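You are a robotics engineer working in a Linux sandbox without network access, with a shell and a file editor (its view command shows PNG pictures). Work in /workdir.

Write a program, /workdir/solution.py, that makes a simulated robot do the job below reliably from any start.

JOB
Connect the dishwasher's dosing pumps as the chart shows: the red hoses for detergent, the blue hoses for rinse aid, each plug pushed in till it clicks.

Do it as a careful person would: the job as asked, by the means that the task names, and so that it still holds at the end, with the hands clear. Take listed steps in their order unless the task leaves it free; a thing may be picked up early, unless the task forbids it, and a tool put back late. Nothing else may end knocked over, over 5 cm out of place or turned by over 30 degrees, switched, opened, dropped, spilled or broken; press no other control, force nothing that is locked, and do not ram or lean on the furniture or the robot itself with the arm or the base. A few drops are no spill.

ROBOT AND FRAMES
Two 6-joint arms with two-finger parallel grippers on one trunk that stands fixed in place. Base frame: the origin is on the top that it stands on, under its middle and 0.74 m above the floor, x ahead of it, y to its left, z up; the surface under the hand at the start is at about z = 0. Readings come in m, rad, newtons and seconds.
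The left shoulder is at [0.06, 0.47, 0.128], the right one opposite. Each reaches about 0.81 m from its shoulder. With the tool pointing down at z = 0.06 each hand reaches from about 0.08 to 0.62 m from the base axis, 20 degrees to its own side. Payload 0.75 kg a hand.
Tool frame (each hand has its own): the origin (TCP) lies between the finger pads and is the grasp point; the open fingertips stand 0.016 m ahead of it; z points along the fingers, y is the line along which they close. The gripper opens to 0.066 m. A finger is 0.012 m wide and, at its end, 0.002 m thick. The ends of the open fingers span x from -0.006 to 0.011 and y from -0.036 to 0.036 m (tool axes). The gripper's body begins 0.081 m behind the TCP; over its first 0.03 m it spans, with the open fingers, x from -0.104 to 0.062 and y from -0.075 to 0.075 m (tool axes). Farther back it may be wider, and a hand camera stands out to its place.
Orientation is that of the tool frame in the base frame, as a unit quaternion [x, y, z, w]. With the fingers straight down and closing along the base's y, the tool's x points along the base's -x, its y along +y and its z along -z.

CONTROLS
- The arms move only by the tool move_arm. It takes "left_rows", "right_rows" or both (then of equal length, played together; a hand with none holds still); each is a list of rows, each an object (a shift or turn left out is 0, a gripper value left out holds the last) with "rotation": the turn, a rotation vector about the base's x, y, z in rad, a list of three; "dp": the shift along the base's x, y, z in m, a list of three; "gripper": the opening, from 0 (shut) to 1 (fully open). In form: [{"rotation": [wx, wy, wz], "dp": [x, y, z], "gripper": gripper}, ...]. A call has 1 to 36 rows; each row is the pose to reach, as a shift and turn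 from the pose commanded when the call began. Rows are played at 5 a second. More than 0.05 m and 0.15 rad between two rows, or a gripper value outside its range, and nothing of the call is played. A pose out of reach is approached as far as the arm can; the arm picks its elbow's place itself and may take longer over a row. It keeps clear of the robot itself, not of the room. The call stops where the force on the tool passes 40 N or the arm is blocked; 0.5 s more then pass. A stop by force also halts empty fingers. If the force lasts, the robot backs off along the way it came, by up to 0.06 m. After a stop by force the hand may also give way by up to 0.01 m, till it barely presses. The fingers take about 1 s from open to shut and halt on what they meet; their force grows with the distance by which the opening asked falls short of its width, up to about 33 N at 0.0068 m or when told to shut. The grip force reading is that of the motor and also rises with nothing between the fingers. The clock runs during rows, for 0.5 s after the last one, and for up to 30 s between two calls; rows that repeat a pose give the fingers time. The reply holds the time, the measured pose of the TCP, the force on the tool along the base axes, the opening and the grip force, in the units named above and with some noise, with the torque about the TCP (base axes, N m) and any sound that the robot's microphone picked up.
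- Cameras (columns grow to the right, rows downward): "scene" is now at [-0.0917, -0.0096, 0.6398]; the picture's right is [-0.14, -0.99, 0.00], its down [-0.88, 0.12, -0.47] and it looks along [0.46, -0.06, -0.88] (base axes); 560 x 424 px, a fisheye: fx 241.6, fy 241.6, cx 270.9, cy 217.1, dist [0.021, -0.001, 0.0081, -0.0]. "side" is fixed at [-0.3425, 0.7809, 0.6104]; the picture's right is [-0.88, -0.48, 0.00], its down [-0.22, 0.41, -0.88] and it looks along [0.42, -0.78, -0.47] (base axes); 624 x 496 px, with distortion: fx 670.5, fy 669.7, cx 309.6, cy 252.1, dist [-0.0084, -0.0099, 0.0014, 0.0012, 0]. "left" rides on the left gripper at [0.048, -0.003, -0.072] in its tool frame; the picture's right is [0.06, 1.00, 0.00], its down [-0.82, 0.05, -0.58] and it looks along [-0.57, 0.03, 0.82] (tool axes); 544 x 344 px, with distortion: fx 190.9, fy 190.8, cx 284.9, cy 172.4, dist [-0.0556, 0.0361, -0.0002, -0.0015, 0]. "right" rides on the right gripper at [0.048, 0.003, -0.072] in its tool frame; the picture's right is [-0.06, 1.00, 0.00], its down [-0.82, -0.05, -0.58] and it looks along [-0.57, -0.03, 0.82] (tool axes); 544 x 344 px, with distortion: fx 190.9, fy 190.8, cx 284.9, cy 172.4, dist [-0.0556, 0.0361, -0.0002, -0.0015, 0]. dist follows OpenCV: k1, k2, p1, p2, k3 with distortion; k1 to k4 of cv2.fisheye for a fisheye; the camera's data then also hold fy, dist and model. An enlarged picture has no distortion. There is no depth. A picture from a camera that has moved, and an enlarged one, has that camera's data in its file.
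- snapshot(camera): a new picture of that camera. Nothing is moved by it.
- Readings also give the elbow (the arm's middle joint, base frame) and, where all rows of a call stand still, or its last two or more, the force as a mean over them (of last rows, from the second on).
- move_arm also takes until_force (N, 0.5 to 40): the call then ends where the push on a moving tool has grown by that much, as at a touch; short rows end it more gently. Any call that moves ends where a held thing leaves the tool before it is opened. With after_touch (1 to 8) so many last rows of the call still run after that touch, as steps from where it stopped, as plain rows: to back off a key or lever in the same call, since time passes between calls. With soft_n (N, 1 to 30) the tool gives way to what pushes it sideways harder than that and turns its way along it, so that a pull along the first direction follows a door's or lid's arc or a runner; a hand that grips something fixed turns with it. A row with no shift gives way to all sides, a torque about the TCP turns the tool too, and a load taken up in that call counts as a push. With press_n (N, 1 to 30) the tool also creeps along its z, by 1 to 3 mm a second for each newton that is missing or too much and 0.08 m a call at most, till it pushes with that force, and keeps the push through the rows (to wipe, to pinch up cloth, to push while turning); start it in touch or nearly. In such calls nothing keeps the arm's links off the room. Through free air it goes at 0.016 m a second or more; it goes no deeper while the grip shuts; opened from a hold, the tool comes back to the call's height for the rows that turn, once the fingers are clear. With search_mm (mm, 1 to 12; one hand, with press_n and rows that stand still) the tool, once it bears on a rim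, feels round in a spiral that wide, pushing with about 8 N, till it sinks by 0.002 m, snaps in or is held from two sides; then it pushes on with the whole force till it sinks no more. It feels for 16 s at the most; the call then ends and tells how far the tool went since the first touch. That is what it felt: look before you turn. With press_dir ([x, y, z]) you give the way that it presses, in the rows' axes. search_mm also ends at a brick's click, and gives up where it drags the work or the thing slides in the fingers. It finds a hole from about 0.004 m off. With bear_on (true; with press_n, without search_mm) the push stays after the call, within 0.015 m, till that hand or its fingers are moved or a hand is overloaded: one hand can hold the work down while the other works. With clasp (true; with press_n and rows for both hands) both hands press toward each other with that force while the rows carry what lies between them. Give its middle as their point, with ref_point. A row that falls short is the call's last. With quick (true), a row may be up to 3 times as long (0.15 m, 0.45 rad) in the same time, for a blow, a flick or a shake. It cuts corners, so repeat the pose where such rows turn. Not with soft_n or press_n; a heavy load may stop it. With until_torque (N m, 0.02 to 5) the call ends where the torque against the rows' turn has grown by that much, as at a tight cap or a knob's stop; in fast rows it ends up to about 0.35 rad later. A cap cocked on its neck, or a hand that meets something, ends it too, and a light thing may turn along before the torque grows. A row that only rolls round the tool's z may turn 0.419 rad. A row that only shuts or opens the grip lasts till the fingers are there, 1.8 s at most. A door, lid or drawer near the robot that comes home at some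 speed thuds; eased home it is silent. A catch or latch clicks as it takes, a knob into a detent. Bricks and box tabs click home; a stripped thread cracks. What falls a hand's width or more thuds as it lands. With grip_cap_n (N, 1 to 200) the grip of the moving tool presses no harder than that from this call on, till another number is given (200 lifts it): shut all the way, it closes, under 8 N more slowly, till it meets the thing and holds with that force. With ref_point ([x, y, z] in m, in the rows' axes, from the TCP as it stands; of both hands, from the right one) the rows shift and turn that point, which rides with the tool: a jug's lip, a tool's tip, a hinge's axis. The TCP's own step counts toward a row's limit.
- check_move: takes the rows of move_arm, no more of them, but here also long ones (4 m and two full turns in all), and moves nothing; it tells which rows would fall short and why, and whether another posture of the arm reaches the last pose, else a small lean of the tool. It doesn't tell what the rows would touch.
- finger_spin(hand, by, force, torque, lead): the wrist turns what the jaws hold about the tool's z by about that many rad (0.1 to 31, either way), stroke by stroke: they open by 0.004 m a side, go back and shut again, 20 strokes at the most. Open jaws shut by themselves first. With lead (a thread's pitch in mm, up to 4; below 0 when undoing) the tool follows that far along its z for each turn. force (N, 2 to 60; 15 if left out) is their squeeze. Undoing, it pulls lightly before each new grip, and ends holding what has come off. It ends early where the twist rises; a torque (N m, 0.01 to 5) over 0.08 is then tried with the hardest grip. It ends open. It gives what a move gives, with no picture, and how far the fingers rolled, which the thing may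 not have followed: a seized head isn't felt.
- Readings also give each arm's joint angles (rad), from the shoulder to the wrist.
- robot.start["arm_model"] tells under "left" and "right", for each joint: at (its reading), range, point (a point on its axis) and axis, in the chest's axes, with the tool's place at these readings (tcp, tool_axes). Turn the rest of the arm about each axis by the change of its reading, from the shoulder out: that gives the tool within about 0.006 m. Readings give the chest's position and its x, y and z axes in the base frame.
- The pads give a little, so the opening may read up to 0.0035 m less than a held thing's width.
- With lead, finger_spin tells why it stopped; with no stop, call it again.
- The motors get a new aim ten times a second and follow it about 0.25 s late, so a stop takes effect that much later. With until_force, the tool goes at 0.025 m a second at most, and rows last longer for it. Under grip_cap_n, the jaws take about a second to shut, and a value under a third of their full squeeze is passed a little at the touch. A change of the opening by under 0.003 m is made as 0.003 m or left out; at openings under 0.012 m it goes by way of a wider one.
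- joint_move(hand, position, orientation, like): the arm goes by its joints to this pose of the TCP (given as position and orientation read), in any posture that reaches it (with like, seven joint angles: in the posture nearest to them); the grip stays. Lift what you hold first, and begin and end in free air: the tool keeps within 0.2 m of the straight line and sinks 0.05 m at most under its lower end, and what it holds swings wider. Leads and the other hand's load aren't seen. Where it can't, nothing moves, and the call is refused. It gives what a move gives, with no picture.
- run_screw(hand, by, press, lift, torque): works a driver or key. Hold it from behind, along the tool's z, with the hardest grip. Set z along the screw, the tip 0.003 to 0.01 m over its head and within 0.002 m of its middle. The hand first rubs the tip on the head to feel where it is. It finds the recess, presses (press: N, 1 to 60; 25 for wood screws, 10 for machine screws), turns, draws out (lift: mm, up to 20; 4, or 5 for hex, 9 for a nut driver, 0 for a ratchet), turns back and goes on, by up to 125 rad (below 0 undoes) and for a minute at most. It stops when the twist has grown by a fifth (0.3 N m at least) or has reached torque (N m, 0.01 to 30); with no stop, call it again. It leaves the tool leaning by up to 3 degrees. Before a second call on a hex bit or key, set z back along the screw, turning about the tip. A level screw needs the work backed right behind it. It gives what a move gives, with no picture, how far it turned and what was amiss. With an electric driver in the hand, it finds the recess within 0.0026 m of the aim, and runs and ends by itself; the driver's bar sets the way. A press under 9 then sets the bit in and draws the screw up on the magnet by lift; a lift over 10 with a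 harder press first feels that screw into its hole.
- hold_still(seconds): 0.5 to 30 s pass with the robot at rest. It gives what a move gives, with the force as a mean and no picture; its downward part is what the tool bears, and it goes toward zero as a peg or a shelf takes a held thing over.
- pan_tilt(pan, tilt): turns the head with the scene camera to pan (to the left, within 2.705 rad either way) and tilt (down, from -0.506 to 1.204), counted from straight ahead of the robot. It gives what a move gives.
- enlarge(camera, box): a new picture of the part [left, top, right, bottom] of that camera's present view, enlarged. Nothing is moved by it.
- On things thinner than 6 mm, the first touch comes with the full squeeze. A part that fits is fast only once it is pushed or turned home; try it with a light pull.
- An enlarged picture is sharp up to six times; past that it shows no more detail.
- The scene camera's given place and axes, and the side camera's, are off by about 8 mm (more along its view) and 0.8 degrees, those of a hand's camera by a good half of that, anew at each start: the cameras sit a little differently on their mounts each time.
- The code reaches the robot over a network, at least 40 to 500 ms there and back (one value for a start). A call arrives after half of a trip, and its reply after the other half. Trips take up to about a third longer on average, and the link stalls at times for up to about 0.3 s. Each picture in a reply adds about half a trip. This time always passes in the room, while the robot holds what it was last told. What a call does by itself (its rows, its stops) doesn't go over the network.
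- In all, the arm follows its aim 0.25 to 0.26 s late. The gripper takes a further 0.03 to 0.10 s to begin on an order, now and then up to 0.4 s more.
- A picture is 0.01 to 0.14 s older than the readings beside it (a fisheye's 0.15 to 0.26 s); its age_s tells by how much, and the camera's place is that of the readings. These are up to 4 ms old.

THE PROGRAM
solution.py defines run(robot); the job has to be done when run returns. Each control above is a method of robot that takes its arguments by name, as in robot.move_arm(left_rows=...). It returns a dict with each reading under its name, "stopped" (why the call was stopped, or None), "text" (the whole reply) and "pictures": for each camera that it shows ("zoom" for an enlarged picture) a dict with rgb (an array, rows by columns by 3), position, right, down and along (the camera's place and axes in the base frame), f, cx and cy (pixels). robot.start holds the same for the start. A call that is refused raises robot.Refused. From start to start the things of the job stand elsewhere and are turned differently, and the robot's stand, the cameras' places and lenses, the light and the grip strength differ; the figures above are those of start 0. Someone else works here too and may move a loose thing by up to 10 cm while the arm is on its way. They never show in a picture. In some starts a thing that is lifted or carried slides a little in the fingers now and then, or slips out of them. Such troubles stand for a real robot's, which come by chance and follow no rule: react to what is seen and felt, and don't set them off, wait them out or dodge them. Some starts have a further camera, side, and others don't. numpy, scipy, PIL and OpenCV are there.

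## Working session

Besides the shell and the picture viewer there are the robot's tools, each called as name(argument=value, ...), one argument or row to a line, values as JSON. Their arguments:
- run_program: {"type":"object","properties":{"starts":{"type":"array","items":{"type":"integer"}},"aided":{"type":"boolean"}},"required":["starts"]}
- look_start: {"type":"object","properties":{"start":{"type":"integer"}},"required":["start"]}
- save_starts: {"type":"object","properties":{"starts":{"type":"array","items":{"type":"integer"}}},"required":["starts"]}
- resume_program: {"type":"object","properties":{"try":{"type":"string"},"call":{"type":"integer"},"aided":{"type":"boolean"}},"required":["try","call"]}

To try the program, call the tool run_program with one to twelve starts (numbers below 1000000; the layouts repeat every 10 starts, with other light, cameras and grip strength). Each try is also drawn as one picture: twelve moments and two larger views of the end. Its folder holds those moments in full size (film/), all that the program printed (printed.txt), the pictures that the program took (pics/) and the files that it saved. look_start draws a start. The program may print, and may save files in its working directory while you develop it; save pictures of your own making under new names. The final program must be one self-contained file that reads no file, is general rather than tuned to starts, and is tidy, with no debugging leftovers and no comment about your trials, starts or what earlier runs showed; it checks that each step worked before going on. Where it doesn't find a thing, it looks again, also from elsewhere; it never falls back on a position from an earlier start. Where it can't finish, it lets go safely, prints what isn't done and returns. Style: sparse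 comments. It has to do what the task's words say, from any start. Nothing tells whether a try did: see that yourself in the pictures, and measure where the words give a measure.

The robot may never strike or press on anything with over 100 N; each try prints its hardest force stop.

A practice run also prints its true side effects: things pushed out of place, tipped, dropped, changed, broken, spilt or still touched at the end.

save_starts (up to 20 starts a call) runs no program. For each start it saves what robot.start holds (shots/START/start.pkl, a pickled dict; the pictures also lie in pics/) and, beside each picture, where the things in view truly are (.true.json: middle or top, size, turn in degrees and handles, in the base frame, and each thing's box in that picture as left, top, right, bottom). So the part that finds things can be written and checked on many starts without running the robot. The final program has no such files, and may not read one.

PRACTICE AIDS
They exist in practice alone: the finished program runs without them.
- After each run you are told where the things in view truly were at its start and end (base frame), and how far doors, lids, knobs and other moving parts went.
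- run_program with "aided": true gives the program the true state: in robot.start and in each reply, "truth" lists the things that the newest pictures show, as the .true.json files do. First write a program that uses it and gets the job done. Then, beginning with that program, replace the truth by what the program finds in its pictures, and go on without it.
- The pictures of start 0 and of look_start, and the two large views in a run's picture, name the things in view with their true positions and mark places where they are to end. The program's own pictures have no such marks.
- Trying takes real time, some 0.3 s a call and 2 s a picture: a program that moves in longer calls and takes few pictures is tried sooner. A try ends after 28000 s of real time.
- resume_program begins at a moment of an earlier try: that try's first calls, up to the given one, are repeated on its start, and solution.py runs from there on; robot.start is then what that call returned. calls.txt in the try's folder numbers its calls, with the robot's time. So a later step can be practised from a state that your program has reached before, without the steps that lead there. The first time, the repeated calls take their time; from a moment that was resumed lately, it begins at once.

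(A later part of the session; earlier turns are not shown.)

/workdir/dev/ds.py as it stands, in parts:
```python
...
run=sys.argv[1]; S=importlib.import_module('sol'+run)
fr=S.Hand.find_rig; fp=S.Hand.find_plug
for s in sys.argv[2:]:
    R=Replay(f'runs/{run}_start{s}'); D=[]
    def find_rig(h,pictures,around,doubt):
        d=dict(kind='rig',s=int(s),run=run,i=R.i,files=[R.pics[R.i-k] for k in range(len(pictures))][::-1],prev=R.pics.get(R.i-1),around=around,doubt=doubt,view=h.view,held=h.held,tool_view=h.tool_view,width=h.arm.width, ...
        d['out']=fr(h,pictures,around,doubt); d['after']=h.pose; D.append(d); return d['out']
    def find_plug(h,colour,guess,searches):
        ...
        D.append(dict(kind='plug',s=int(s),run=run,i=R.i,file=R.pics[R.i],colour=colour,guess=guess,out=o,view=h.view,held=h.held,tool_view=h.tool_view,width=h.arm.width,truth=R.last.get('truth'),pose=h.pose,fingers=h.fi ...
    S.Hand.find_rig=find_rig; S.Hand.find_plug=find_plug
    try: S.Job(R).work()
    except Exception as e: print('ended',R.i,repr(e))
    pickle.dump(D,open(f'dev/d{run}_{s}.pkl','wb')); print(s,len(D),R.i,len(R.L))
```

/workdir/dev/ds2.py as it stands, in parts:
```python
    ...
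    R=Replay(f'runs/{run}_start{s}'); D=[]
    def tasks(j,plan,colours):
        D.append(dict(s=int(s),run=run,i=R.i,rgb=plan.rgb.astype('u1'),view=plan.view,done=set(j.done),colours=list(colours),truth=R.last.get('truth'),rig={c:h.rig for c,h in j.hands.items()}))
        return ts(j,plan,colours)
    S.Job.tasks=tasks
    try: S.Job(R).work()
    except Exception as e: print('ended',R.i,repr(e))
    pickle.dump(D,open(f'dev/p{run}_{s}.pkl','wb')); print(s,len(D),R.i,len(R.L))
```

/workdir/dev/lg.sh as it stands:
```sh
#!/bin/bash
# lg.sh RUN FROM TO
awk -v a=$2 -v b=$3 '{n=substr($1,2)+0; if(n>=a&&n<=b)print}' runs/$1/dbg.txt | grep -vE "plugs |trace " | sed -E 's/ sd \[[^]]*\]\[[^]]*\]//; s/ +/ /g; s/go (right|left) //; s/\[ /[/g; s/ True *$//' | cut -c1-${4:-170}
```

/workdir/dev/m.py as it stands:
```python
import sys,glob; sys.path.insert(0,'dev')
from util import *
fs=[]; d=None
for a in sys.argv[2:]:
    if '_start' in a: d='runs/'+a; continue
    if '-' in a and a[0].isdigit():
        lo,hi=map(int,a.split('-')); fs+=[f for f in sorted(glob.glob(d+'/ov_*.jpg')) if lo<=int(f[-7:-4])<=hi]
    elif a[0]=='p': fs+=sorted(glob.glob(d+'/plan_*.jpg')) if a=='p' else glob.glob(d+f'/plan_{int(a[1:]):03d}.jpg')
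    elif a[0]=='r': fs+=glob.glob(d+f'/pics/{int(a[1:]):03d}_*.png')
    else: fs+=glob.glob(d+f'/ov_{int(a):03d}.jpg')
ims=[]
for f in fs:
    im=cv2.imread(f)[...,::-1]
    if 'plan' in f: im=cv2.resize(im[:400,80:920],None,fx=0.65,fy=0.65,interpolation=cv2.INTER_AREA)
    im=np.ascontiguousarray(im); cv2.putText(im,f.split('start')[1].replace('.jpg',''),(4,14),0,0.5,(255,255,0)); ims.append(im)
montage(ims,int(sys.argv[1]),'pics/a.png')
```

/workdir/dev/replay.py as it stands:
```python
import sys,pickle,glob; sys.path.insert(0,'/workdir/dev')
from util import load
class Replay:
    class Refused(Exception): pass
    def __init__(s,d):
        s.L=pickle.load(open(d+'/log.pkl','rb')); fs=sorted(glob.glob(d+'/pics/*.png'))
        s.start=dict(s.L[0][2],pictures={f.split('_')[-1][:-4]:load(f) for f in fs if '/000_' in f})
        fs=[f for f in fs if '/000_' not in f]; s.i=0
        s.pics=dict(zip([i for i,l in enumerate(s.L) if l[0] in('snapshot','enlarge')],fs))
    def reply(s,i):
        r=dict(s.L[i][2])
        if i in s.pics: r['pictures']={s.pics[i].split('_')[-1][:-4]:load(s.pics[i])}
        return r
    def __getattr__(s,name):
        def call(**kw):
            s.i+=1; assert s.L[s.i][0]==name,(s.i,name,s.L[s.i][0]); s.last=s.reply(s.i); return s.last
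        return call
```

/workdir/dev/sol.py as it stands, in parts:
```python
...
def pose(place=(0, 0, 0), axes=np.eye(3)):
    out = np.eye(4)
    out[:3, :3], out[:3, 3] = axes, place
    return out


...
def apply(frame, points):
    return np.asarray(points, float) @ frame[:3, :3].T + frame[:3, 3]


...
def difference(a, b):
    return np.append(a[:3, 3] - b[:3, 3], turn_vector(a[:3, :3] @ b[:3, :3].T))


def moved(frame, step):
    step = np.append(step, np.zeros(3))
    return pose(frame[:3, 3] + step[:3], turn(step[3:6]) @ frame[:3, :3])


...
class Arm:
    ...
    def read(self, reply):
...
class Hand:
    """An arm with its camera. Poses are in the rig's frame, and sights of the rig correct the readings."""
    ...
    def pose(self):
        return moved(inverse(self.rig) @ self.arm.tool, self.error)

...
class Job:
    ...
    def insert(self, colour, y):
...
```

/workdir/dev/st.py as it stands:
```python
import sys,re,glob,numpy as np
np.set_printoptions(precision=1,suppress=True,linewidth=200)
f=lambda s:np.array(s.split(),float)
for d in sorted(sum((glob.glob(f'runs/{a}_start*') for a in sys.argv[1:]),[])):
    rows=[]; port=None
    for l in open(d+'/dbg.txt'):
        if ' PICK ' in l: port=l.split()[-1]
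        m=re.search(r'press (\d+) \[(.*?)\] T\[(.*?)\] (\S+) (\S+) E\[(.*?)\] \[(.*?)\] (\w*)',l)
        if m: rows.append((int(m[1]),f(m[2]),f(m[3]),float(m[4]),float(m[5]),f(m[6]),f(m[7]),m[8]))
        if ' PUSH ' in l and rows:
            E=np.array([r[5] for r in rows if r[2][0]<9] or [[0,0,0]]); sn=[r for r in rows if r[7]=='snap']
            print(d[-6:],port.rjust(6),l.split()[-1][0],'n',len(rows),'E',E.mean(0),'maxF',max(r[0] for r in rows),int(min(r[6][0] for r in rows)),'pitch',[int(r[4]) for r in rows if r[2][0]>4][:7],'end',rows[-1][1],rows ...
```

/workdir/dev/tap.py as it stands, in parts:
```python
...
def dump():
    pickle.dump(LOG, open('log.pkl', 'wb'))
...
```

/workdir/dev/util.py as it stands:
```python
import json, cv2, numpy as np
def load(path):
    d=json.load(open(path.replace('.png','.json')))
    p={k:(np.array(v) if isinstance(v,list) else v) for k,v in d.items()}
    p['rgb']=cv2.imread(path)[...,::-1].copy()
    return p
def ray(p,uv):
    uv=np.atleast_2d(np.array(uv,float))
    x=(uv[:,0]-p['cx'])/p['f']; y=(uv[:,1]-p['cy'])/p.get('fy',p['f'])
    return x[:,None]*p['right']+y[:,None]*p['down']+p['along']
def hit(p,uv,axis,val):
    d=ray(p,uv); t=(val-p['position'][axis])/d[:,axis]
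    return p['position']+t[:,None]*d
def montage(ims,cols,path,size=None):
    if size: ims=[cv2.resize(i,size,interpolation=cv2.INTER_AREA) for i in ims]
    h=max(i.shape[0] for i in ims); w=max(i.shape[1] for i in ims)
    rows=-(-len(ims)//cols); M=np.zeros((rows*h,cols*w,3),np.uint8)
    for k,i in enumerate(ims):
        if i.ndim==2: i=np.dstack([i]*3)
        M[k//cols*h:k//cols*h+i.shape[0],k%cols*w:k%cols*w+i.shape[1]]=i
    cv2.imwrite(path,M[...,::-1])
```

View /workdir/pics/a.png

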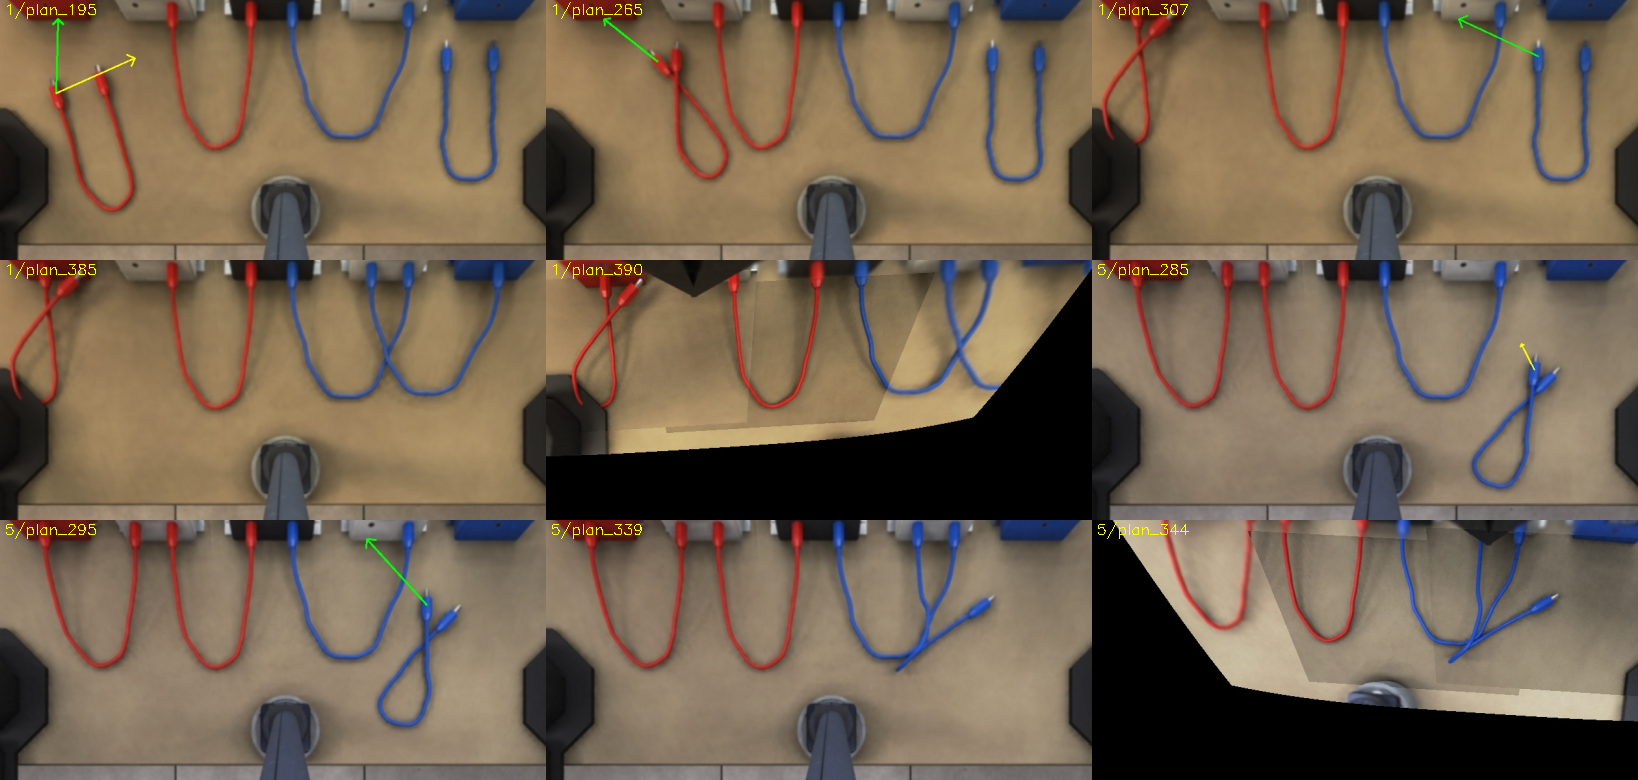

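```bash
cd /workdir && python3 dev/st.py 024 | sed -E 's/ +/ /g' | sort -k2,2g | cut -c1-140
```

```text
start1 -0.33 T n 16 E [ 0.2 -0.5 1.6] maxF 22 -30 pitch [1, 1, 1, 1, 2, 3, 3] end [14.3 -1.4 0.7] 14.0
start2 -0.33 T n 16 E [ 1.1 -0.4 0.6] maxF 16 -21 pitch [0, 0, 0, 0, 0, 0, 0] end [15.1 -0.4 0.6] 14.0
start3 -0.33 T n 11 E [ 0.4 -0.1 0.8] maxF 16 -24 pitch [1, 1, 1, 1, 1, 1, 1] end [14.6 -0.4 1.3] 14.0
start4 -0.33 T n 14 E [ 0.6 0. -0.1] maxF 18 -24 pitch [0, 0, 0, 0, 0, 0, 0] end [14.6 -0.1 0.4] 14.0
start7 -0.33 F n 16 E [ 0.8 -0.2 1.5] maxF 28 -37 pitch [2, 2, 2, 2, 3, 4, 4] end [11.2 -0.4 -0.7] 9.0
start7 -0.33 T n 15 E [1.1 0.2 1.7] maxF 24 -33 pitch [2, 2, 2, 2, 2, 2, 2] end [15.2 -0.2 0.4] 14.0
start8 -0.33 T n 18 E [0.5 0.9 1.1] maxF 22 -28 pitch [1, 1, 1, 1, 2, 2, 2] end [14.9 1.5 1.2] 14.0
start9 -0.33 T n 15 E [0.7 0.3 0.2] maxF 16 -28 pitch [0, 0, 0, 0, 0, 0, -1] end [14.7 0.5 1. ] 14.0
start1 -0.199 T n 12 E [ 0.2 -0.3 0.7] maxF 16 -21 pitch [1, 1, 1, 1, 1, 1, 1] end [14.4 -0.6 0.8] 14.0
start2 -0.199 T n 15 E [0.5 0.1 0.2] maxF 20 -27 pitch [0, 0, 0, 1, 0, 0, 1] end [14.7 0. 0. ] 14.0
start3 -0.199 T n 17 E [0.1 0.2 0.8] maxF 20 -23 pitch [1, 1, 1, 1, 1, 1, 1] end [14.2 -0.2 1. ] 14.0
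start4 -0.199 T n 14 E [ 0.2 0.1 -0. ] maxF 20 -26 pitch [0, 0, 0, 0, 0, -1, -1] end [14. 0.4 0.6] 14.0
start5 -0.199 T n 15 E [ 1.8 -0.4 1. ] maxF 20 -27 pitch [2, 2, 2, 2, 2, 2, 3] end [15.8 -1.1 0.1] 14.0
start7 -0.199 T n 15 E [-0. -0. 0.8] maxF 20 -30 pitch [1, 1, 1, 1, 1, 1, 2] end [14.4 -0.3 0.8] 14.0
start8 -0.199 T n 17 E [0.1 0.5 0.7] maxF 22 -27 pitch [1, 1, 1, 1, 1, 1, 1] end [14.4 0.7 0.7] 14.0
start9 -0.199 T n 17 E [0.5 0.5 0.2] maxF 22 -29 pitch [0, 1, 1, 0, 0, 0, 0] end [14.9 0.4 0.7] 14.0
start1 -0.145 T n 14 E [ 0.6 -0.3 0.8] maxF 18 -24 pitch [1, 1, 1, 1, 1, 1, 1] end [14.7 -0.6 0.8] 14.0
start2 -0.145 T n 13 E [ 0.4 -0.1 0.6] maxF 20 -26 pitch [0, -1, -1, -1, 0, -1] end [14.7 -0.2 0.7] 14.0
start3 -0.145 T n 14 E [ 0.2 -0.1 0.8] maxF 18 -23 pitch [1, 1, 1, 1, 1, 1, 1] end [14.2 -0. 0.5] 14.0
start4 -0.145 F n 9 E [ 0.6 0. -0.4] maxF 10 -12 pitch [] end [0.8 1.7 1.4] 0.0
start4 -0.145 T n 14 E [ 0.3 0.3 -0.2] maxF 20 -29 pitch [-1, -1, -2, -2, -1, -1] end [14.1 0.4 0.3] 14.0
start5 -0.145 F n 8 E [0. 0. 0.] maxF 28 -31 pitch [1, 1, -1, -1, 0, 0, 0] end [11.8 -0.6 0.4] 14.0
start5 -0.145 F n 8 E [0. 0. 0.] maxF 28 -31 pitch [1, 1, 1, 1, 1, 1, 1] end [12. -0.1 -0.1] 14.0
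start5 -0.145 F n 8 E [0. 0. 0.] maxF 28 -32 pitch [0, -1, -1, -1, -1, -1, -1] end [13.1 0.5 -0.8] 14.0
start5 -0.145 T n 16 E [0.4 0.1 0.4] maxF 22 -28 pitch [1, 1, 0, 0, 0, -1, -1] end [14.4 -0.6 1.5] 14.0
start7 -0.145 T n 14 E [0.2 0.1 0.9] maxF 20 -26 pitch [1, 0, 0, 1, 1, 1, 1] end [14.2 0. 0.6] 14.0
start8 -0.145 T n 15 E [-0.2 0.3 0.8] maxF 22 -29 pitch [0, 0, 0, 1, 1, 1, 0] end [14.1 0.2 0.8] 14.0
start9 -0.145 T n 13 E [0.6 0.6 0. ] maxF 18 -23 pitch [0, 0, 0, 0, 0, 0, -1] end [15. 0.5 0.3] 14.0
start1 -0.03 T n 13 E [ 0.5 -0.2 0.7] maxF 20 -26 pitch [1, 1, 0, 0, 0, 1, 1] end [14.6 -0.7 0.7] 14.0
start2 -0.03 T n 14 E [ 1. -0.4 0.7] maxF 20 -24 pitch [0, 0, 0, -1, 0, 0] end [15.2 -0.5 0.4] 14.0
start3 -0.03 T n 13 E [0.2 0. 0.7] maxF 18 -21 pitch [1, 1, 1, 1, 1, 1] end [14.3 -0.3 0.6] 14.0
start4 -0.03 T n 14 E [ 0.7 -0.2 -0.2] maxF 18 -20 pitch [1, 0, 0, 0, 0, 0, 0] end [14.9 0.1 -0.4] 14.0
start5 -0.03 T n 14 E [ 0.7 -0.3 0.5] maxF 18 -18 pitch [0, -1, -1, -1, -1] end [15. -0.7 0.8] 14.0
start7 -0.03 T n 14 E [ 0.8 -0.3 1.1] maxF 16 -23 pitch [1, 1, 1, 1, 1, 1] end [15.2 -0.6 0.9] 14.0
start8 -0.03 T n 14 E [ 0.4 -0.7 1.1] maxF 20 -24 pitch [1, 0, 0, 0, 0, 0, 0] end [14.7 -0. 1.2] 14.0
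start9 -0.03 T n 13 E [ 1.4 -0.1 0.3] maxF 20 -27 pitch [1, 1, 1, 1, 1, 1, 1] end [15.7 0.5 0.4] 14.0
start1 0.03 T n 15 E [0.7 0.1 1.1] maxF 22 -26 pitch [1, 0, 0, 0, 0, 0, 0] end [14.6 0.6 1.6] 14.0
start2 0.03 T n 17 E [ 0.6 -0. 0.7] maxF 20 -26 pitch [0, 0, -1, -1, -1, -1, -1] end [15. 0.1 1. ] 14.0
start3 0.03 T n 14 E [ 0.6 -0. 0.6] maxF 20 -27 pitch [0, 0, 0, 0, 0, 0] end [14.7 0.5 0.5] 14.0
start4 0.03 T n 13 E [ 1.2 0.1 -0.3] maxF 18 -25 pitch [1, 1, 1, 0, 0, 0, 0] end [15.3 -0. -0.4] 14.0
start5 0.03 T n 14 E [ 0.7 0.2 -0.3] maxF 18 -22 pitch [0, 0, -1, -1, -1, 0, 0] end [14.7 0.9 0.1] 14.0
start7 0.03 T n 16 E [ 0.7 -0.4 -0.3] maxF 20 -26 pitch [0, 0, 0, 0, 0, 0, -1] end [14.6 -0.7 0.1] 14.0
start8 0.03 T n 14 E [ 0.7 -0.3 1.7] maxF 16 -22 pitch [1, 1, 1, 2, 2, 2, 2] end [14.3 -0.3 0.6] 14.0
start9 0.03 F n 8 E [ 0.6 -0. 0.6] maxF 10 -16 pitch [] end [ 0.6 2.1 -0.7] 0.0
start9 0.03 T n 12 E [0.8 0.1 0.5] maxF 16 -19 pitch [0, 0, 0, 0, 0, 0] end [14.5 0.1 0.6] 14.0
start1 0.145 T n 15 E [ 0.3 -0.2 1.3] maxF 18 -18 pitch [1, 1, 1, 1, 1, 1, 1] end [14.2 -0.1 1.5] 14.0
start2 0.145 F n 4 E [0. 0. 0.] maxF 12 -34 pitch [1, 3, 3, 3] end [14.6 1.2 0.2] 14.0
start2 0.145 T n 14 E [ 0.2 -0.2 0.6] maxF 16 -18 pitch [0, 0, 0, 0, 0, 0, 0] end [14.5 -0.4 0.9] 14.0
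start3 0.145 T n 13 E [ 0.6 -0.1 0.8] maxF 20 -28 pitch [0, 0, 0, 0, 0, 0, 0] end [14.7 -0.2 0.6] 14.0
start4 0.145 F n 8 E [ 0. -0.5 -0.2] maxF 10 -9 pitch [] end [2.1 0.1 0.1] 2.0
start4 0.145 F n 8 E [ 0.5 0.2 -0.3] maxF 10 -11 pitch [] end [ 0.5 -1.5 0.7] 0.0
start4 0.145 T n 17 E [ 0.6 -0.2 -0.1] maxF 22 -27 pitch [-2, -2, -2, -2, -2, -2, -2] end [14.4 0.2 1.1] 14.0
start5 0.145 T n 15 E [ 0.9 0.7 -0.2] maxF 22 -22 pitch [0, 0, 0, 0, 0, 0, -1] end [14.9 1.4 0.3] 14.0
start7 0.145 F n 8 E [ 0.4 -0.3 0. ] maxF 10 -11 pitch [] end [ 2.4 -0.2 0.3] 2.0
start7 0.145 T n 14 E [ 0.3 -0.4 -0.1] maxF 20 -23 pitch [-1, -1, -1, -1, -2, -2] end [14.1 -0.5 0.6] 14.0
start8 0.145 T n 12 E [ 0.2 -0.2 1.3] maxF 16 -23 pitch [1, 1, 1, 1, 2, 1] end [13.9 0.1 0.6] 14.0
start9 0.145 T n 14 E [-0.2 -0.2 1.2] maxF 16 -24 pitch [1, 1, 1, 1, 1, 1, 1] end [13.7 0.1 0.7] 14.0
start2 0.199 T n 14 E [ 0.3 -0.6 0.8] maxF 16 -22 pitch [0, -1, -1, -1, -1, -1, -1] end [14.6 -0.7 0.8] 14.0
start3 0.199 T n 15 E [ 0.3 -0.2 1. ] maxF 16 -21 pitch [0, 0, 0, 0, 0, 0, 0] end [14.4 0. 0.8] 14.0
start4 0.199 T n 17 E [ 0.6 0.2 -0.3] maxF 22 -29 pitch [0, -1, -1, -1, -1, -1, -1] end [14.8 0.2 0.5] 14.0
start5 0.199 T n 14 E [ 0.9 0.4 -0.3] maxF 18 -22 pitch [0, 0, 0, 0, 0, 0, 0] end [14.9 0.8 -0.2] 14.0
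start7 0.199 T n 13 E [ 0.4 -0.3 0.1] maxF 18 -26 pitch [0, 0, 0, 0, 0, -1, -1] end [14.5 -0.3 0.8] 14.0
start8 0.199 T n 14 E [0.1 0.2 1.5] maxF 16 -18 pitch [2, 1, 1, 2, 2, 2] end [13.6 0.5 1.2] 14.0
start9 0.199 T n 15 E [ 0.6 -0.1 1.4] maxF 20 -30 pitch [2, 2, 2, 2, 2, 1, 1] end [14.8 0.4 1.1] 14.0
start1 0.33 F n 14 E [0.6 0. 1.5] maxF 26 -29 pitch [5, 3, 3, 4, 4, 4, 4] end [ 9.5 0.6 -0.3] 9.0
start1 0.33 F n 14 E [1.2 0.4 2.2] maxF 20 -30 pitch [3, 3, 3, 3, 3, 4, 4] end [10.3 0.2 0.4] 9.0
start1 0.33 T n 18 E [-0.7 -0.5 1.9] maxF 20 -32 pitch [5, 2, 3, 4, 4, 4, 4] end [19.6 -0.4 1.7] 14.0
start2 0.33 T n 16 E [ 1.1 -0.6 0.5] maxF 20 -29 pitch [0, 0, 0, 0, 0, 0, 0] end [15.4 -0.4 0.9] 14.0
start3 0.33 T n 18 E [1.4 0.7 1.1] maxF 22 -32 pitch [1, 1, 1, 1, 1, 1, 1] end [15.6 0.4 0.5] 14.0
start4 0.33 T n 17 E [ 2. 0.3 -0.3] maxF 16 -22 pitch [0, 0, 0, 0, 0, 0, 0] end [16.2 0.2 -0.2] 14.0
start5 0.33 T n 16 E [ 1.7 0.8 -0.4] maxF 24 -25 pitch [0, 0, -1, -1, -1, -2, 0] end [16. 1.3 -0.8] 14.0
start7 0.33 T n 16 E [-0.2 -0.3 0.4] maxF 20 -30 pitch [1, 0, -1, -1, 1, 1, 1] end [14.8 -1.1 0.4] 14.0
start8 0.33 F n 16 E [-0.7 0.8 2. ] maxF 26 -26 pitch [3, 2, 2, 3, 3, 3, 3] end [9.2 1.5 0.9] 10.0
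start8 0.33 T n 15 E [-0.4 0.9 1.3] maxF 24 -31 pitch [2, 2, 2, 2, 2, 3, 2] end [13.6 1.4 0.5] 14.0
start8 0.33 T n 17 E [0.1 0.4 1.1] maxF 26 -29 pitch [4, 4, 5, 5, 5, 5, 5] end [14.6 1. 1.1] 14.0
start9 0.33 T n 14 E [0.4 0.2 0.9] maxF 18 -22 pitch [1, 1, 1, 1, 1, 1, 1] end [14.1 0.5 0.5] 14.0
```

```bash
cd /workdir && (python3 dev/ds.py 024 1 2 3 4 & python3 dev/ds.py 024 5 7 8 9; wait)
```

```text
ended 12 TypeError('find_rig() takes 4 positional arguments but 5 were given')
5 0 12 578
ended 12 TypeError('find_rig() takes 4 positional arguments but 5 were given')
7 0 12 464
ended 12 TypeError('find_rig() takes 4 positional arguments but 5 were given')
8 0 12 583
ended 12 TypeError('find_rig() takes 4 positional arguments but 5 were given')
9 0 12 438
ended 12 TypeError('find_rig() takes 4 positional arguments but 5 were given')
1 0 12 538
ended 12 TypeError('find_rig() takes 4 positional arguments but 5 were given')
2 0 12 514
ended 12 TypeError('find_rig() takes 4 positional arguments but 5 were given')
3 0 12 409
ended 12 TypeError('find_rig() takes 4 positional arguments but 5 were given')
4 0 12 487
```

```bash
cd /workdir && sed -i 's/def find_rig(h,pictures,around,doubt)/def find_rig(h,pictures,edges,around,doubt)/; s/fr(h,pictures,around,doubt)/fr(h,pictures,edges,around,doubt)/' dev/ds.py && sed -i 's/^ts=.*//' /dev/null; python3 - <<'EOF'
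s=open('/workdir/dev/ds.py').read()
s=s.replace("    S.Hand.find_rig=find_rig;","""    PL=[]
    def tasks(j,plan,colours):
        PL.append(dict(s=int(s),run=run,i=R.i,rgb=plan.rgb.astype('u1'),view=plan.view,done=set(j.done),colours=list(colours),truth=R.last.get('truth'),rig={c:h.rig for c,h in j.hands.items()}))
        return ts(j,plan,colours)
    S.Job.tasks=tasks
    S.Hand.find_rig=find_rig;""")
s=s.replace("fr=S.Hand.find_rig;","ts=S.Job.tasks; fr=S.Hand.find_rig;")
s=s.replace("    pickle.dump(D,","    pickle.dump(PL,open(f'dev/p{run}_{s}.pkl','wb')); pickle.dump(D,")
open('/workdir/dev/ds.py','w').write(s)
EOF
export OMP_NUM_THREADS=1 OPENBLAS_NUM_THREADS=1; (python3 dev/ds.py 024 1 2 3 4 & python3 dev/ds.py 024 5 7 8 9; wait)
```

```text
1 111 537 538
2 105 513 514
3 76 408 409
4 87 486 487
5 113 577 578
7 80 463 464
8 101 582 583
9 78 437 438sed: couldn't edit /dev/null: not a regular file
```

```bash
cd /workdir && cat > dev/r4.py <<'EOF'
import sys,pickle; sys.path.insert(0,'dev')
from util import *
from sol import *
np.set_printoptions(precision=1,suppress=True,linewidth=200)
SS=(1,2,3,4,5,7,8,9)
D=sum((pickle.load(open(f'dev/d024_{s}.pkl','rb')) for s in SS),[])
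G=[d for d in D if d['kind']=='rig' and d['held'] is not None]
def tr(p,truth,s):
    x0=0.25 if s%10==6 else 0.3
    T=[t for t in truth if 'plug' in t['name']]; t=min(T,key=lambda t:np.linalg.norm(np.array(t['centre'])-[x0,.02,0]-p[:3,3]))
    pitch=(t['tilt']-90)*(1 if abs(t['yaw']+90)<45 else -1)
    return np.r_[(p[:3,3]+[x0,.02,0]-t['centre'])*1000,np.degrees(np.arcsin(p[2,0]))-pitch]
if __name__=='__main__':
  for s in SS:
    L=pickle.load(open(f'runs/024_start{s}/log.pkl','rb'))
    for side in ('left','right'):
      out=[]
      for d in G:
        if d['s']!=s or d['side']!=side: continue
        e=tr(d['after']@d['held'],d['truth'],s)
        if d['doubt']>0.002: first=e; continue
        rd=lambda r:pose(r[side+'_position'],Rotation.from_quat(r[side+'_orientation']).as_matrix())
        k=d['i']
        while L[k][0]!='move_arm': k-=1
        Es=[]; r0=rd(L[k][2])
        for j in range(d['i']+1,d['i']+9):
            if L[j][0]!='move_arm': break
            p=moved(d['after'],difference(rd(L[j][2]),r0))@d['held']
            if apply(p,.024*X)[0]<0.0: Es.append(tr(p,L[j][2]['truth'],s))
        print(s,side[0],f"{d['around'][1]:6}",'far',first,'near',e,'then',len(Es),np.mean(Es,0) if Es else '')
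        if Es: out.append(np.r_[first,e,np.mean(Es,0)])
      print('      mean',np.mean(out,0))
EOF
python3 dev/r4.py | sed -E 's/ +/ /g'
```

```text
1 l 0.145 far [ 0.5 -0.1 0.4 -1.2] near [ 0.1 -0.4 0.1 -0.7] then 6 [ 1. -0. 0.6 -0.9]
1 l 0.03 far [ 0.6 0.4 0.4 -0.8] near [0.5 0.1 0.6 0. ] then 7 [ 0.6 0.1 0.9 -0.1]
1 l 0.33 far [ 1.3 0.4 1.9 -1.4] near [ 0.7 -0.3 1.1 -1.1] then 3 [ 1.2 0.4 1.2 -0.9]
1 l 0.33 far [ 1.3 0.4 1.9 -1.4] near [ 0.9 0. 1.3 -1.3] then 5 [ 0.3 0.7 1.9 -1.8]
1 l 0.33 far [ 0.3 -0.4 1.2 -1.3] near [ 0.1 0.4 1.6 -1.4] then 2 [-0.5 -0.8 1.9 -2.1]
 mean [ 0.8 0.1 1.2 -1.2 0.5 -0. 0.9 -0.9 0.5 0.1 1.3 -1.2]
1 r -0.03 far [ 0.1 0.2 0.2 -0.5] near [ 0.4 0.3 0.4 -0.1] then 5 [ 0.6 -0.5 0.3 -0.2]
1 r -0.199 far [-0. 0.2 0.9 -0.9] near [ 0.1 -0.3 0.1 -1. ] then 4 [ 0.8 0.2 0.5 -0.8]
1 r -0.145 far [ 0.1 -0.1 0.9 -0.8] near [ 0.1 -0.3 0.8 -1. ] then 3 [ 0.8 0.2 0.6 -0.6]
1 r -0.33 far [-0. -0.1 1.1 -1.5] near [-0.4 -0.2 0.8 -1. ] then 3 [ 0.1 -0.3 1.1 -0.7]
 mean [ 0. 0.1 0.8 -0.9 0. -0.1 0.5 -0.8 0.6 -0.1 0.6 -0.6]
2 l 0.33 far [-0.1 0.3 -0.9 1.3] near [ 0. 0.5 -0.3 1.3] then 5 [ 0.8 -0.2 -0.4 1.9]
2 l 0.199 far [-0.4 0.3 -0.3 0.9] near [ 0.4 -0.3 0.2 1.1] then 4 [ 0.2 -0.2 -0.3 1. ]
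2 l 0.03 far [0.9 0.8 0.1 0.3] near [ 0.6 0.3 0.4 -0.1] then 3 [ 0.4 1.2 -0.6 0.1]
2 l 0.145 far [ 0.4 -0.2 0.1 0.8] near [ 0.2 -0.4 -0.6 0.2] then 5 [ 0.5 -0.7 0.3 0.9]
 mean [ 0.2 0.3 -0.3 0.8 0.3 0. -0.1 0.6 0.5 0. -0.3 1. ]
2 r -0.03 far [ 0.3 0.3 -0.2 -0. ] near [ 0.7 0.1 0.3 -0.2] then 5 [0.6 0.2 0.2 0.1]
2 r -0.199 far [-0.2 -0.3 0.1 0.5] near [ 0.4 0.3 -0.2 0.1] then 3 [ 0.1 -0.4 0.6 0.1]
2 r -0.145 far [0.7 0.2 0.3 0. ] near [-0.1 -0.1 0.5 -0.1] then 3 [ 0.2 0.3 0. -0. ]
2 r -0.33 far [ 0.7 -0.4 0.6 -0.5] near [ 0.5 -0.2 0.8 -0. ] then 6 [ 1. 0.4 0.8 -0.2]
 mean [ 0.4 -0.1 0.2 0. 0.4 0. 0.4 -0. 0.5 0.1 0.4 -0. ]
3 l 0.03 far [ 0.3 0.3 -0. -0.2] near [ 0.6 -0.2 0.6 -0.1] then 4 [ 0.7 0.3 0.3 -0.1]
3 l 0.145 far [ 0.5 -0.6 0.2 -0.2] near [ 0.8 -0.5 0.1 -0. ] then 4 [ 0.6 -0.3 0.3 -0.1]
3 l 0.199 far [ 0.4 0.2 0.6 -0.4] near [0. 0.2 0.4 0.2] then 5 [0.2 0.1 0.3 0. ]
3 l 0.33 far [ 1.1 1. 0.2 -0.6] near [ 1.1 1. -0. -0. ] then 7 [ 1.2 0.3 0.5 -0.1]
 mean [ 0.6 0.2 0.2 -0.4 0.6 0.1 0.3 0. 0.7 0.1 0.3 -0.1]
3 r -0.199 far [ 0. 0.2 0.9 -1.2] near [ 0.3 -0.3 0.5 -1. ] then 2 [ 0.5 0.1 0.9 -0.9]
3 r -0.03 far [ 0.5 -0.3 0.7 -0.7] near [ 0.7 0.5 0.4 -1.1] then 6 [ 0.7 0.1 0.7 -0.7]
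3 r -0.145 far [-0. -0.2 0.8 -0.3] near [ 0.2 -0.5 0.6 -1.1] then 4 [ 0.2 0. 0.7 -0.9]
3 r -0.33 far [ 0. -0.2 1.1 -1.3] near [ 0.4 -0.6 0.8 -0.7] then 3 [ 0.3 -0.2 1. -0.8]
 mean [ 0.1 -0.1 0.9 -0.9 0.4 -0.2 0.6 -1. 0.4 0. 0.8 -0.8]
4 l 0.199 far [-0.3 1.1 0.4 -0.4] near [ 0.7 0.6 0.4 -0.2] then 6 [0.5 0.2 0.4 0. ]
4 l 0.33 far [ 1.2 0.9 0.3 -0.3] near [ 0.8 1.3 0.4 -0.2] then 6 [ 1. 1. 0.1 -0.2]
4 l 0.03 far [ 1.4 0.8 1.2 -1. ] near [ 1.1 0.6 0.8 -1. ] then 5 [ 0.7 0.6 0.6 -1. ]
4 l 0.145 far [-0.1 0.3 0.3 -0.8] near [-0.1 0.2 0.7 -0.8] then 5 [-0.1 -0. 0.6 -0.5]
4 l 0.145 far [-0.1 0.3 0.3 -0.8] near [-0.2 -0.5 0.7 -0.1] then 3 [ 0.3 0.2 0.1 -0.3]
4 l 0.145 far [-0.1 0.3 0.3 -0.8] near [ 0.1 0. 0.4 -0.8] then 3 [ 0.1 -0.3 0.5 -0.6]
 mean [ 0.4 0.6 0.5 -0.7 0.4 0.4 0.6 -0.5 0.4 0.3 0.4 -0.4]
4 r -0.03 far [ 0.4 -0.1 1. -0.6] near [ 1.1 -0.1 0.9 -1.1] then 2 [ 0.3 -0.4 0.5 -1. ]
4 r -0.199 far [-0.1 0.4 0.8 -0.6] near [-0.4 0.4 0.6 -0.1] then 5 [-0.1 0.2 0.8 -0.3]
4 r -0.145 far [ 0.2 -0.2 0.1 -0.8] near [ 0.4 -0. -0. -0.7] then 6 [ 0.1 0.2 0.4 -0.6]
4 r -0.145 far [ 0.2 -0.2 0.1 -0.8] near [ 0.2 -0.6 0.4 -0. ] then 4 [ 0.3 -0.1 0.2 -0.4]
4 r -0.33 far [ 0.2 -0.4 0.8 -0.7] near [ 0.6 0. 0.9 -1. ] then 2 [ 0.2 0. 0.4 -0.6]
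 mean [ 0.2 -0.1 0.6 -0.7 0.4 -0. 0.6 -0.6 0.2 -0. 0.4 -0.6]
5 l 0.199 far [-0.1 0.3 0.8 -0.2] near [-0.3 -0.1 0.5 -0.2] then 6 [ 0.3 0.2 0.4 -0.1]
5 l 0.33 far [ 1.5 -0.1 0.5 -0.5] near [ 1. 0.4 -0. -0.9] then 5 [ 0.8 0.1 0.2 -0.5]
5 l 0.03 far [-0.3 -0.2 0.5 0. ] near [ 0.2 -0.1 0.1 -0.3] then 6 [ 0.2 -0.1 0.4 -0. ]
5 l 0.145 far [ 0.4 0.6 0.8 -0.1] near [-0.5 0.2 -0. -0.7] then 5 [ 0.4 0.3 0.6 -0.1]
 mean [ 0.4 0.1 0.6 -0.2 0.1 0.1 0.1 -0.5 0.4 0.1 0.4 -0.2]
5 r -0.03 far [-0.5 -0.1 0.9 -0.8] near [-0.1 0.4 0.2 0.2] then 5 [ 0.5 0.1 0.3 -0.3]
5 r -0.199 far [ 0.9 -0.7 1.8 -1.2] near [ 0.5 -0.5 1. -1.9] then 2 [ 1.1 -0. 1.4 -0.9]
5 r -0.145 far [0.8 0.5 0.6 0.8] near [-0.5 -0.3 0.6 0.8] then 5 [-0.2 0.2 1.1 1.1]
 mean [ 0.4 -0.1 1.1 -0.4 -0. -0.2 0.6 -0.3 0.5 0.1 1. -0. ]
7 l 0.03 far [0.1 0.1 0.5 0.2] near [-0.1 0. 0.1 0.2] then 5 [ 0.5 -0.9 0.3 0. ]
7 l 0.145 far [-0.2 0.2 -0.1 0.3] near [ 0.2 -0.1 -0. -0.1] then 5 [-0.2 -0.5 0.4 -0.2]
7 l 0.145 far [-0.2 0.2 -0.1 0.3] near [-0.2 0.4 0.7 -0.4] then 2 [-0.2 -0.1 0.5 -0.1]
7 l 0.33 far [ 0.5 0.5 0.6 -0.7] near [-0.4 -0.2 1.3 -1.3] then 7 [-0.5 -0.4 1. -0.9]
7 l 0.199 far [-0.3 -0.2 0.3 0. ] near [-0.1 0.2 0. -0.8] then 5 [ 0.3 0.5 0.6 -0.6]
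 mean [-0. 0.2 0.2 0. -0.1 0. 0.4 -0.4 -0. -0.3 0.6 -0.4]
7 r -0.199 far [-0.3 -0.6 1.1 -0.7] near [-0.3 -0.3 0.3 -1.1] then 3 [ 1. 0.4 1.3 -0.5]
7 r -0.03 far [ 0.6 -0.7 0.5 -0.5] near [ 0.4 0.3 0.5 -0.9] then 6 [ 0.9 -0.1 0.8 -0.7]
7 r -0.145 far [-0.1 0.4 0.4 -0.3] near [ 0.1 0.3 0.3 -1. ] then 3 [ 0.2 0.4 0.9 -0.7]
7 r -0.33 far [ 0.2 0. 1.3 -0.9] near [ 0.7 -0.6 0.4 -1. ] then 3 [ 0.3 -0.1 0.6 -1.1]
7 r -0.33 far [ 0.2 0. 1.3 -0.9] near [-0. -0.3 1.2 -0.9] then 5 [ 1. -0. 1.2 -1.1]
 mean [ 0.1 -0.2 0.9 -0.6 0.2 -0.1 0.5 -1. 0.7 0.1 0.9 -0.8]
8 l 0.33 far [-0.3 0. 1.9 -1.6] near [-0.8 0.1 1.2 -2.1] then 3 [-0.6 0.4 1.5 -2. ]
8 l 0.199 far [-0.6 0.3 1. -1.7] near [-0.4 0.1 1.6 -1.3] then 6 [ 0.3 0.2 1.3 -1.8]
8 l 0.145 far [-0.4 0.1 1.2 -1.2] near [-0.1 -0.3 0.9 -1.9] then 5 [ 0.8 -0.8 1.1 -1.6]
8 l 0.03 far [ 0.4 -1. 2. -1. ] near [ 0.4 -0.6 1.5 -1.3] then 6 [ 0.3 -0.5 0.8 -1.3]
8 l 0.33 far [-1.1 0.2 1.6 -1.9] near [-1.1 0.3 1.1 -2. ] then 5 [-0.7 0.7 1.3 -1.6]
8 l 0.33 far [-1.1 0.2 1.6 -1.9] near [-0.6 -0.2 1.2 -1.7] then 6 [-0.4 1. 0.8 -2. ]
 mean [-0.5 -0. 1.5 -1.6 -0.4 -0.1 1.2 -1.7 -0.1 0.2 1.1 -1.7]
8 r -0.199 far [-0.1 -0.6 0.6 0. ] near [-0.1 -0.1 0.2 0.1] then 3 [-0.2 0.3 0.9 -0.1]
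8 r -0.03 far [ 0.2 -0.9 0.6 -0.5] near [ 0.5 -0.4 0.8 -0. ] then 7 [ 0.8 -0.6 1. -0.5]
8 r -0.145 far [-0.5 -0.2 0.9 -0.4] near [ 0.5 -0.2 0.7 0. ] then 5 [ 0.1 0.2 0.6 -0.2]
8 r -0.33 far [ 0.5 0.4 -0. 0. ] near [ 0.6 0.2 0.4 -1. ] then 3 [ 0.5 0.3 0.4 -0.6]
 mean [ 0. -0.3 0.5 -0.2 0.4 -0.1 0.5 -0.2 0.3 0.1 0.7 -0.3]
9 l 0.03 far [-0.3 -0.1 0.5 0.5] near [ 0.6 -0.4 -0.3 -0.3] then 6 [ 0.3 0.1 0.4 -0. ]
9 l 0.03 far [-0.3 -0.1 0.5 0.5] near [ 0.2 -0.1 -0.3 0.1] then 4 [ 0.6 0.4 -0.2 0. ]
9 l 0.145 far [ 0.8 0.6 0.5 -0.3] near [-0.6 -0.3 0.9 -0.9] then 5 [-0.1 -0.4 0.7 -0.6]
9 l 0.33 far [ 0.4 -0.2 1. -0.6] near [ 0.9 -0.2 0.2 -0.7] then 5 [ 0.8 0. 0.8 -1. ]
9 l 0.199 far [-0.1 0.5 0.7 -1. ] near [ 0.7 -0.2 1. -1.2] then 6 [ 0.6 -0.2 0.9 -0.9]
 mean [ 0.1 0.1 0.6 -0.2 0.4 -0.2 0.3 -0.6 0.4 0. 0.5 -0.5]
9 r -0.145 far [ 0.2 -0.1 0. -0.1] near [ 0.2 0.2 -0.3 0. ] then 5 [0.5 0.5 0.2 0.2]
9 r -0.33 far [ 0.5 -0.3 0.3 -0.2] near [-0.4 -0.1 0.8 -0.3] then 5 [ 0.9 0. 0.7 -0.1]
9 r -0.199 far [ 0.3 0.3 0.7 -0.6] near [-0.6 -0.1 0.4 -0.9] then 7 [-0.2 0. 0.5 -0.4]
9 r -0.03 far [ 1. -0.6 0.3 -0.8] near [ 0.9 -0.7 1.1 -1. ] then 2 [ 1.2 0. 0.2 -1. ]
 mean [ 0.5 -0.2 0.3 -0.4 0. -0.2 0.5 -0.6 0.6 0.2 0.4 -0.3]
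```

```bash
cd /workdir && dev/lg.sh 024_start8 372 384 200; echo ...; dev/lg.sh 024_start8 420 470 200; echo; dev/lg.sh 024_start2 372 400 200; python3 dev/m.py 3 024_start8 373-381 p422 p428 p463 024_start2 373-395
```

```text
[372] TASKS []
[373] reaches True [-19.7 330. 52.6][0. 
[373] HOLD [0. -35. 0.]
[374] [-37.7 330. 74.6] miss [-0.7 2.4 -0.2] F [0.5 0.9 7.5]
[375] rig True [1.4 7.3 -2.5 -11.1 66.1 15.3] (share 0.53 n 87) 
[376] plug None (share 0.49 n 154)
[376] SECURE 0.33 False
[377] [-38.2 328.6 106.9] miss [-0.6 -2.4 -2.2] F [4.3 -1.4 -10.7]
[378] reaches True [-19.7 199. 52.6][0. 
[378] HOLD [0. -35. 0.]
[380] [-37.7 199. 74.6] miss [0.4 -1. -1.1] F [-2.8 9.5 1.4]
[381] rig True [0.1 11.1 -4. -2.2 53.1 7.5] (share 0.73 n 94) 
[382] plug [-10.3 199.1 39.9][-0.5 -0.3 0.5]truth [0.29, 0.219, 0.039] 0.0 92 (share 0.89 n 277)
[382] SECURE 0.199
[383] [-38.7 201.8 101.5] miss [-0.5 0.5 -1.9] F [3.1 -2.5 -8. ]
[384] reaches True [-19.7 145. 52.6][0. 
[384] HOLD [0. -35. 0.]
...
[420] [-96.5 -496.5 300. ] miss [0.4 -1.7 12.3] F [0.4 2.3 -8.8]
[422] TASKS [(-3.0, 0.0, 'r', '[-48. 350.]', 0.33)]
[422] HOLD None
[423] reaches True [-50.6 342.9 15.6][-10. 
[423] HOLD [0. -35. 0.]
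[424] [-50.6 342.9 45.6] miss [1.9 0.9 3.2] F [-0.4 2.5 11.9]
[425] [-50.6 342.9 15.6] miss [4.7 -3.6 16.7] F [-11.1 4.8 10.2] False stopped in row 3 (left hand): the force on the tool passed its limit at 48 N (the readings are from after the stop); the commande
[425] DRAW [-48. 350. 7.4][0. 0. 180.] 0.029
[426] [-106.3 443.5 300. ] miss [-1.7 -0.9 1.3] F [-6. -2.1 -11.8]
[428] TASKS [(-3.0, 0.0, 'r', '[-77. 343.]', 0.33)]
[428] HOLD None
[429] reaches False [-72. 334.1 15.6][-22. hort: row 4, 5 (row 4: the arm would meet the robot's body; short by 0.014 m and 0.0 rad; no clear posture reaches the last pose
[430] reaches True [-67.6 332.8 17.5][-41. 
[430] HOLD [13. -23.5 12.5]
[431] [-67.6 332.8 47.5] miss [1.6 0.4 -0.7] F [1.5 -0.8 8.9]
[432] [-67.6 332.8 17.5] miss [-1.9 -1.5 0.4] F [-2.1 0.7 17.3]
[433] [-67.6 332.8 18.6] miss [-1.9 -1.4 -0.9] F [2.2 -7.1 4. ]
[434] [-67.6 332.8 18.6] miss [0.5 1.3 -0.5] F [-1.2 -2.5 -4.7]
[435] DRAW [-77. 343. 7.4][0. 0. 180.] 0.001
[437] [-73.2 324.2 51.2] miss [0. 1.4 -0.7] F [2.4 0.5 -11. ]
[438] [-106.3 443.5 300. ] miss [1. 0.4 5.1] F [1.3 -1.9 -7.9]
[440] TASKS [(-3.0, 0.0, 'r', '[-43. 353.]', 0.33)]
[440] HOLD None
[441] reaches True [-47. 346. 15.6][-13. 
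[441] HOLD [0. -35. 0.]
[442] [-47. 346. 45.6] miss [0.8 -3.4 1.3] F [-8.2 1.4 20.7]
[443] [-47. 346. 15.6] miss [0.9 -6. 26.7] F [-12.2 5.3 10.5] False stopped in row 3 (left hand): the force on the tool passed its limit at 53 N (the readings are from after the stop); the commanded p
[443] DRAW [-43. 353. 7.4][0. 0. 180.] 0.0293
[444] [-106.3 443.5 300. ] miss [1.9 -0.5 -1.8] F [-5.2 -1.4 -9.9]
[446] TASKS [(-3.0, 0.0, 'r', '[-47. 350.]', 0.33)]
[447] reaches True [-49. 343.9 15.6][-8. 
[447] HOLD [0. -35. 0.]
[448] [-49. 343.9 45.6] miss [0.4 1.5 2.6] F [-3.7 0.1 12.9]
[449] [-49. 343.9 15.6] miss [1.2 -1.4 20.1] F [-9.1 3.3 5.9] False stopped in row 3 (left hand): the force on the tool passed its limit at 47 N (the readings are from after the stop); the commanded p
[449] DRAW [-47. 350. 7.4][0. 0. 180.] 0.0295
[450] [-106.3 443.5 300. ] miss [-1.4 -1. 2. ] F [-5.8 -1.8 -10.1]
[452] TASKS [(-3.0, 0.0, 'r', '[-36. 347.]', 0.33)]
[452] HOLD None
[453] reaches True [-37.3 340. 15.6][-4. 
[453] HOLD [0. -35. 0.]
[455] [-37.3 340. 45.6] miss [-1.3 0.9 -1.7] F [5.8 -4.5 -0.9] True pop 
[456] [-37.3 340. 15.6] miss [-0.6 -0.2 0.3] F [-3.1 2.8 14. ]
[457] [-37.3 340. 16.7] miss [-0.6 -0.1 -0.9] F [1.2 -0.9 -2.5]
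[458] DRAW [-36. 347. 7.4][0. 0. 168.] 0.0
[460] [-52.8 336.7 46.7] miss [0.6 -1.1 -0.9] F [3.6 -0.2 -9.8]
[461] [-106.3 443.5 300. ] miss [-0.4 -2.1 -0.1] F [-6.1 -2.3 -10.9]
[463] TASKS [(-3.0, 0.0, 'r', '[-25. 312.]', 0.33)]
[464] reaches True [-36.8 310.8 18.9][-7. 
[464] HOLD [0. -42. 0.]
[466] [-36.8 310.8 48.9] miss [0.5 -0.1 0.7] F [-0.7 9.7 1.1]
[467] plug [-27.7 309.3 6.4][-5. 0.8 6.1]truth [0.272, 0.332, 0.008] 7.0 90 (share 0.83 n 261)
[469] [-39.4 309. 24.1] miss [-0.1 -1. -0.6] F [-0.9 7.7 2.8]
[470] plug [-27.6 307.7 5.8][-5.4 0.8 5.8]truth [0.272, 0.332, 0.008] 7.0 90 (share 0.30 n 86)

[372] TASKS []
[373] reaches True [-19.7 330. 52.6][0. 
[373] HOLD [0. -35. 0.]
[374] [-37.7 330. 74.6] miss [0.6 2.3 -0.9] F [0.1 0.6 7.2]
[375] rig False [10.6 -14.7 4.6 3.6 -73.2 -5.8] (share 0.38 n 69) 
[377] [-37.7 330. 74.6] miss [0.8 -0.9 0.5] F [1.8 -2.7 -10.5]
[378] rig True [10.1 -10.2 3.9 23.1 -51.7 3.7] (share 0.40 n 73) 
[379] plug [-11.6 329.6 40.7][0.2 -0. 0.8]truth [0.29, 0.35, 0.04] 1.0 90 (share 0.60 n 188)
[381] [-21.3 329.4 59.3] miss [-0.2 0.7 0.3] F [-3.5 -2.1 7. ]
[382] plug None (share 0.21 n 67)
[383] [-37.7 330. 74.6] miss [2.6 -0.2 0.9] F [-0.2 1. 7.5]
[384] rig True [10.4 -11.1 4.4 26.9 -43.9 6.8] (share 0.48 n 81) 
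[385] plug [-11.7 329.4 40.9][0.5 0.4 1. ]truth [0.29, 0.35, 0.04] 1.0 90 (share 0.62 n 213)
[388] [-21.3 329.1 59.5] miss [0.2 -0.9 0.4] F [-8.6 5.2 2.6]
[389] plug [-10.3 330.4 41.2][0.2 0. 1.3]truth [0.29, 0.35, 0.04] 1.0 90 (share 0.22 n 72)
[390] [-20. 330.2 53.8] miss [-0.5 -0.3 0.3] F [-2.6 -1.9 7.8]
[392] plug [-10. 330.6 41.1][0.8 -0.2 2.3]truth [0.29, 0.35, 0.04] 1.0 90 (share 0.22 n 77)
[392] grip True 0.0136 [-8.8 -0.2 -5.4] [0.6 -0.5 0.6] 0.22
[393] press 0 [14.5 1.2 1.6] T[14. -0. 0.] -1 1 E[0.5 1. 1.6] [-2.4 -7.7 5.1] 
[394] press 4 [14.6 1. 0.6] T[14. -0. -1.] -1 3 E[0.6 0.8 1.6] [-29.1 14.9 14.6] 
[395] press 8 [14.5 0.9 0.3] T[14. -0. -1.] -1 3 E[0.5 0.6 1.4] [-34.6 8.2 15.7] 
[396] press 12 [14.6 1.2 0.2] T[14. -0. -1.] -1 3 E[0.6 0.6 1.3] [-2.2 0. 3. ] stopped in row 3 (left hand): the force on the tool passed its limit at 40 N (the readings are from after the stop); the 
[397] PUSH False
[399] [-33.7 330.3 83.3] miss [-0.1 1.2 -1.4] F [4.8 -1.3 -9.9] True tip [0.4 2.1 29.6]
[399] SECURE 0.33 False
[400] [-33.8 331.5 112. ] miss [0.4 -1. -1.1] F [2.6 -2.8 -9. ]
```

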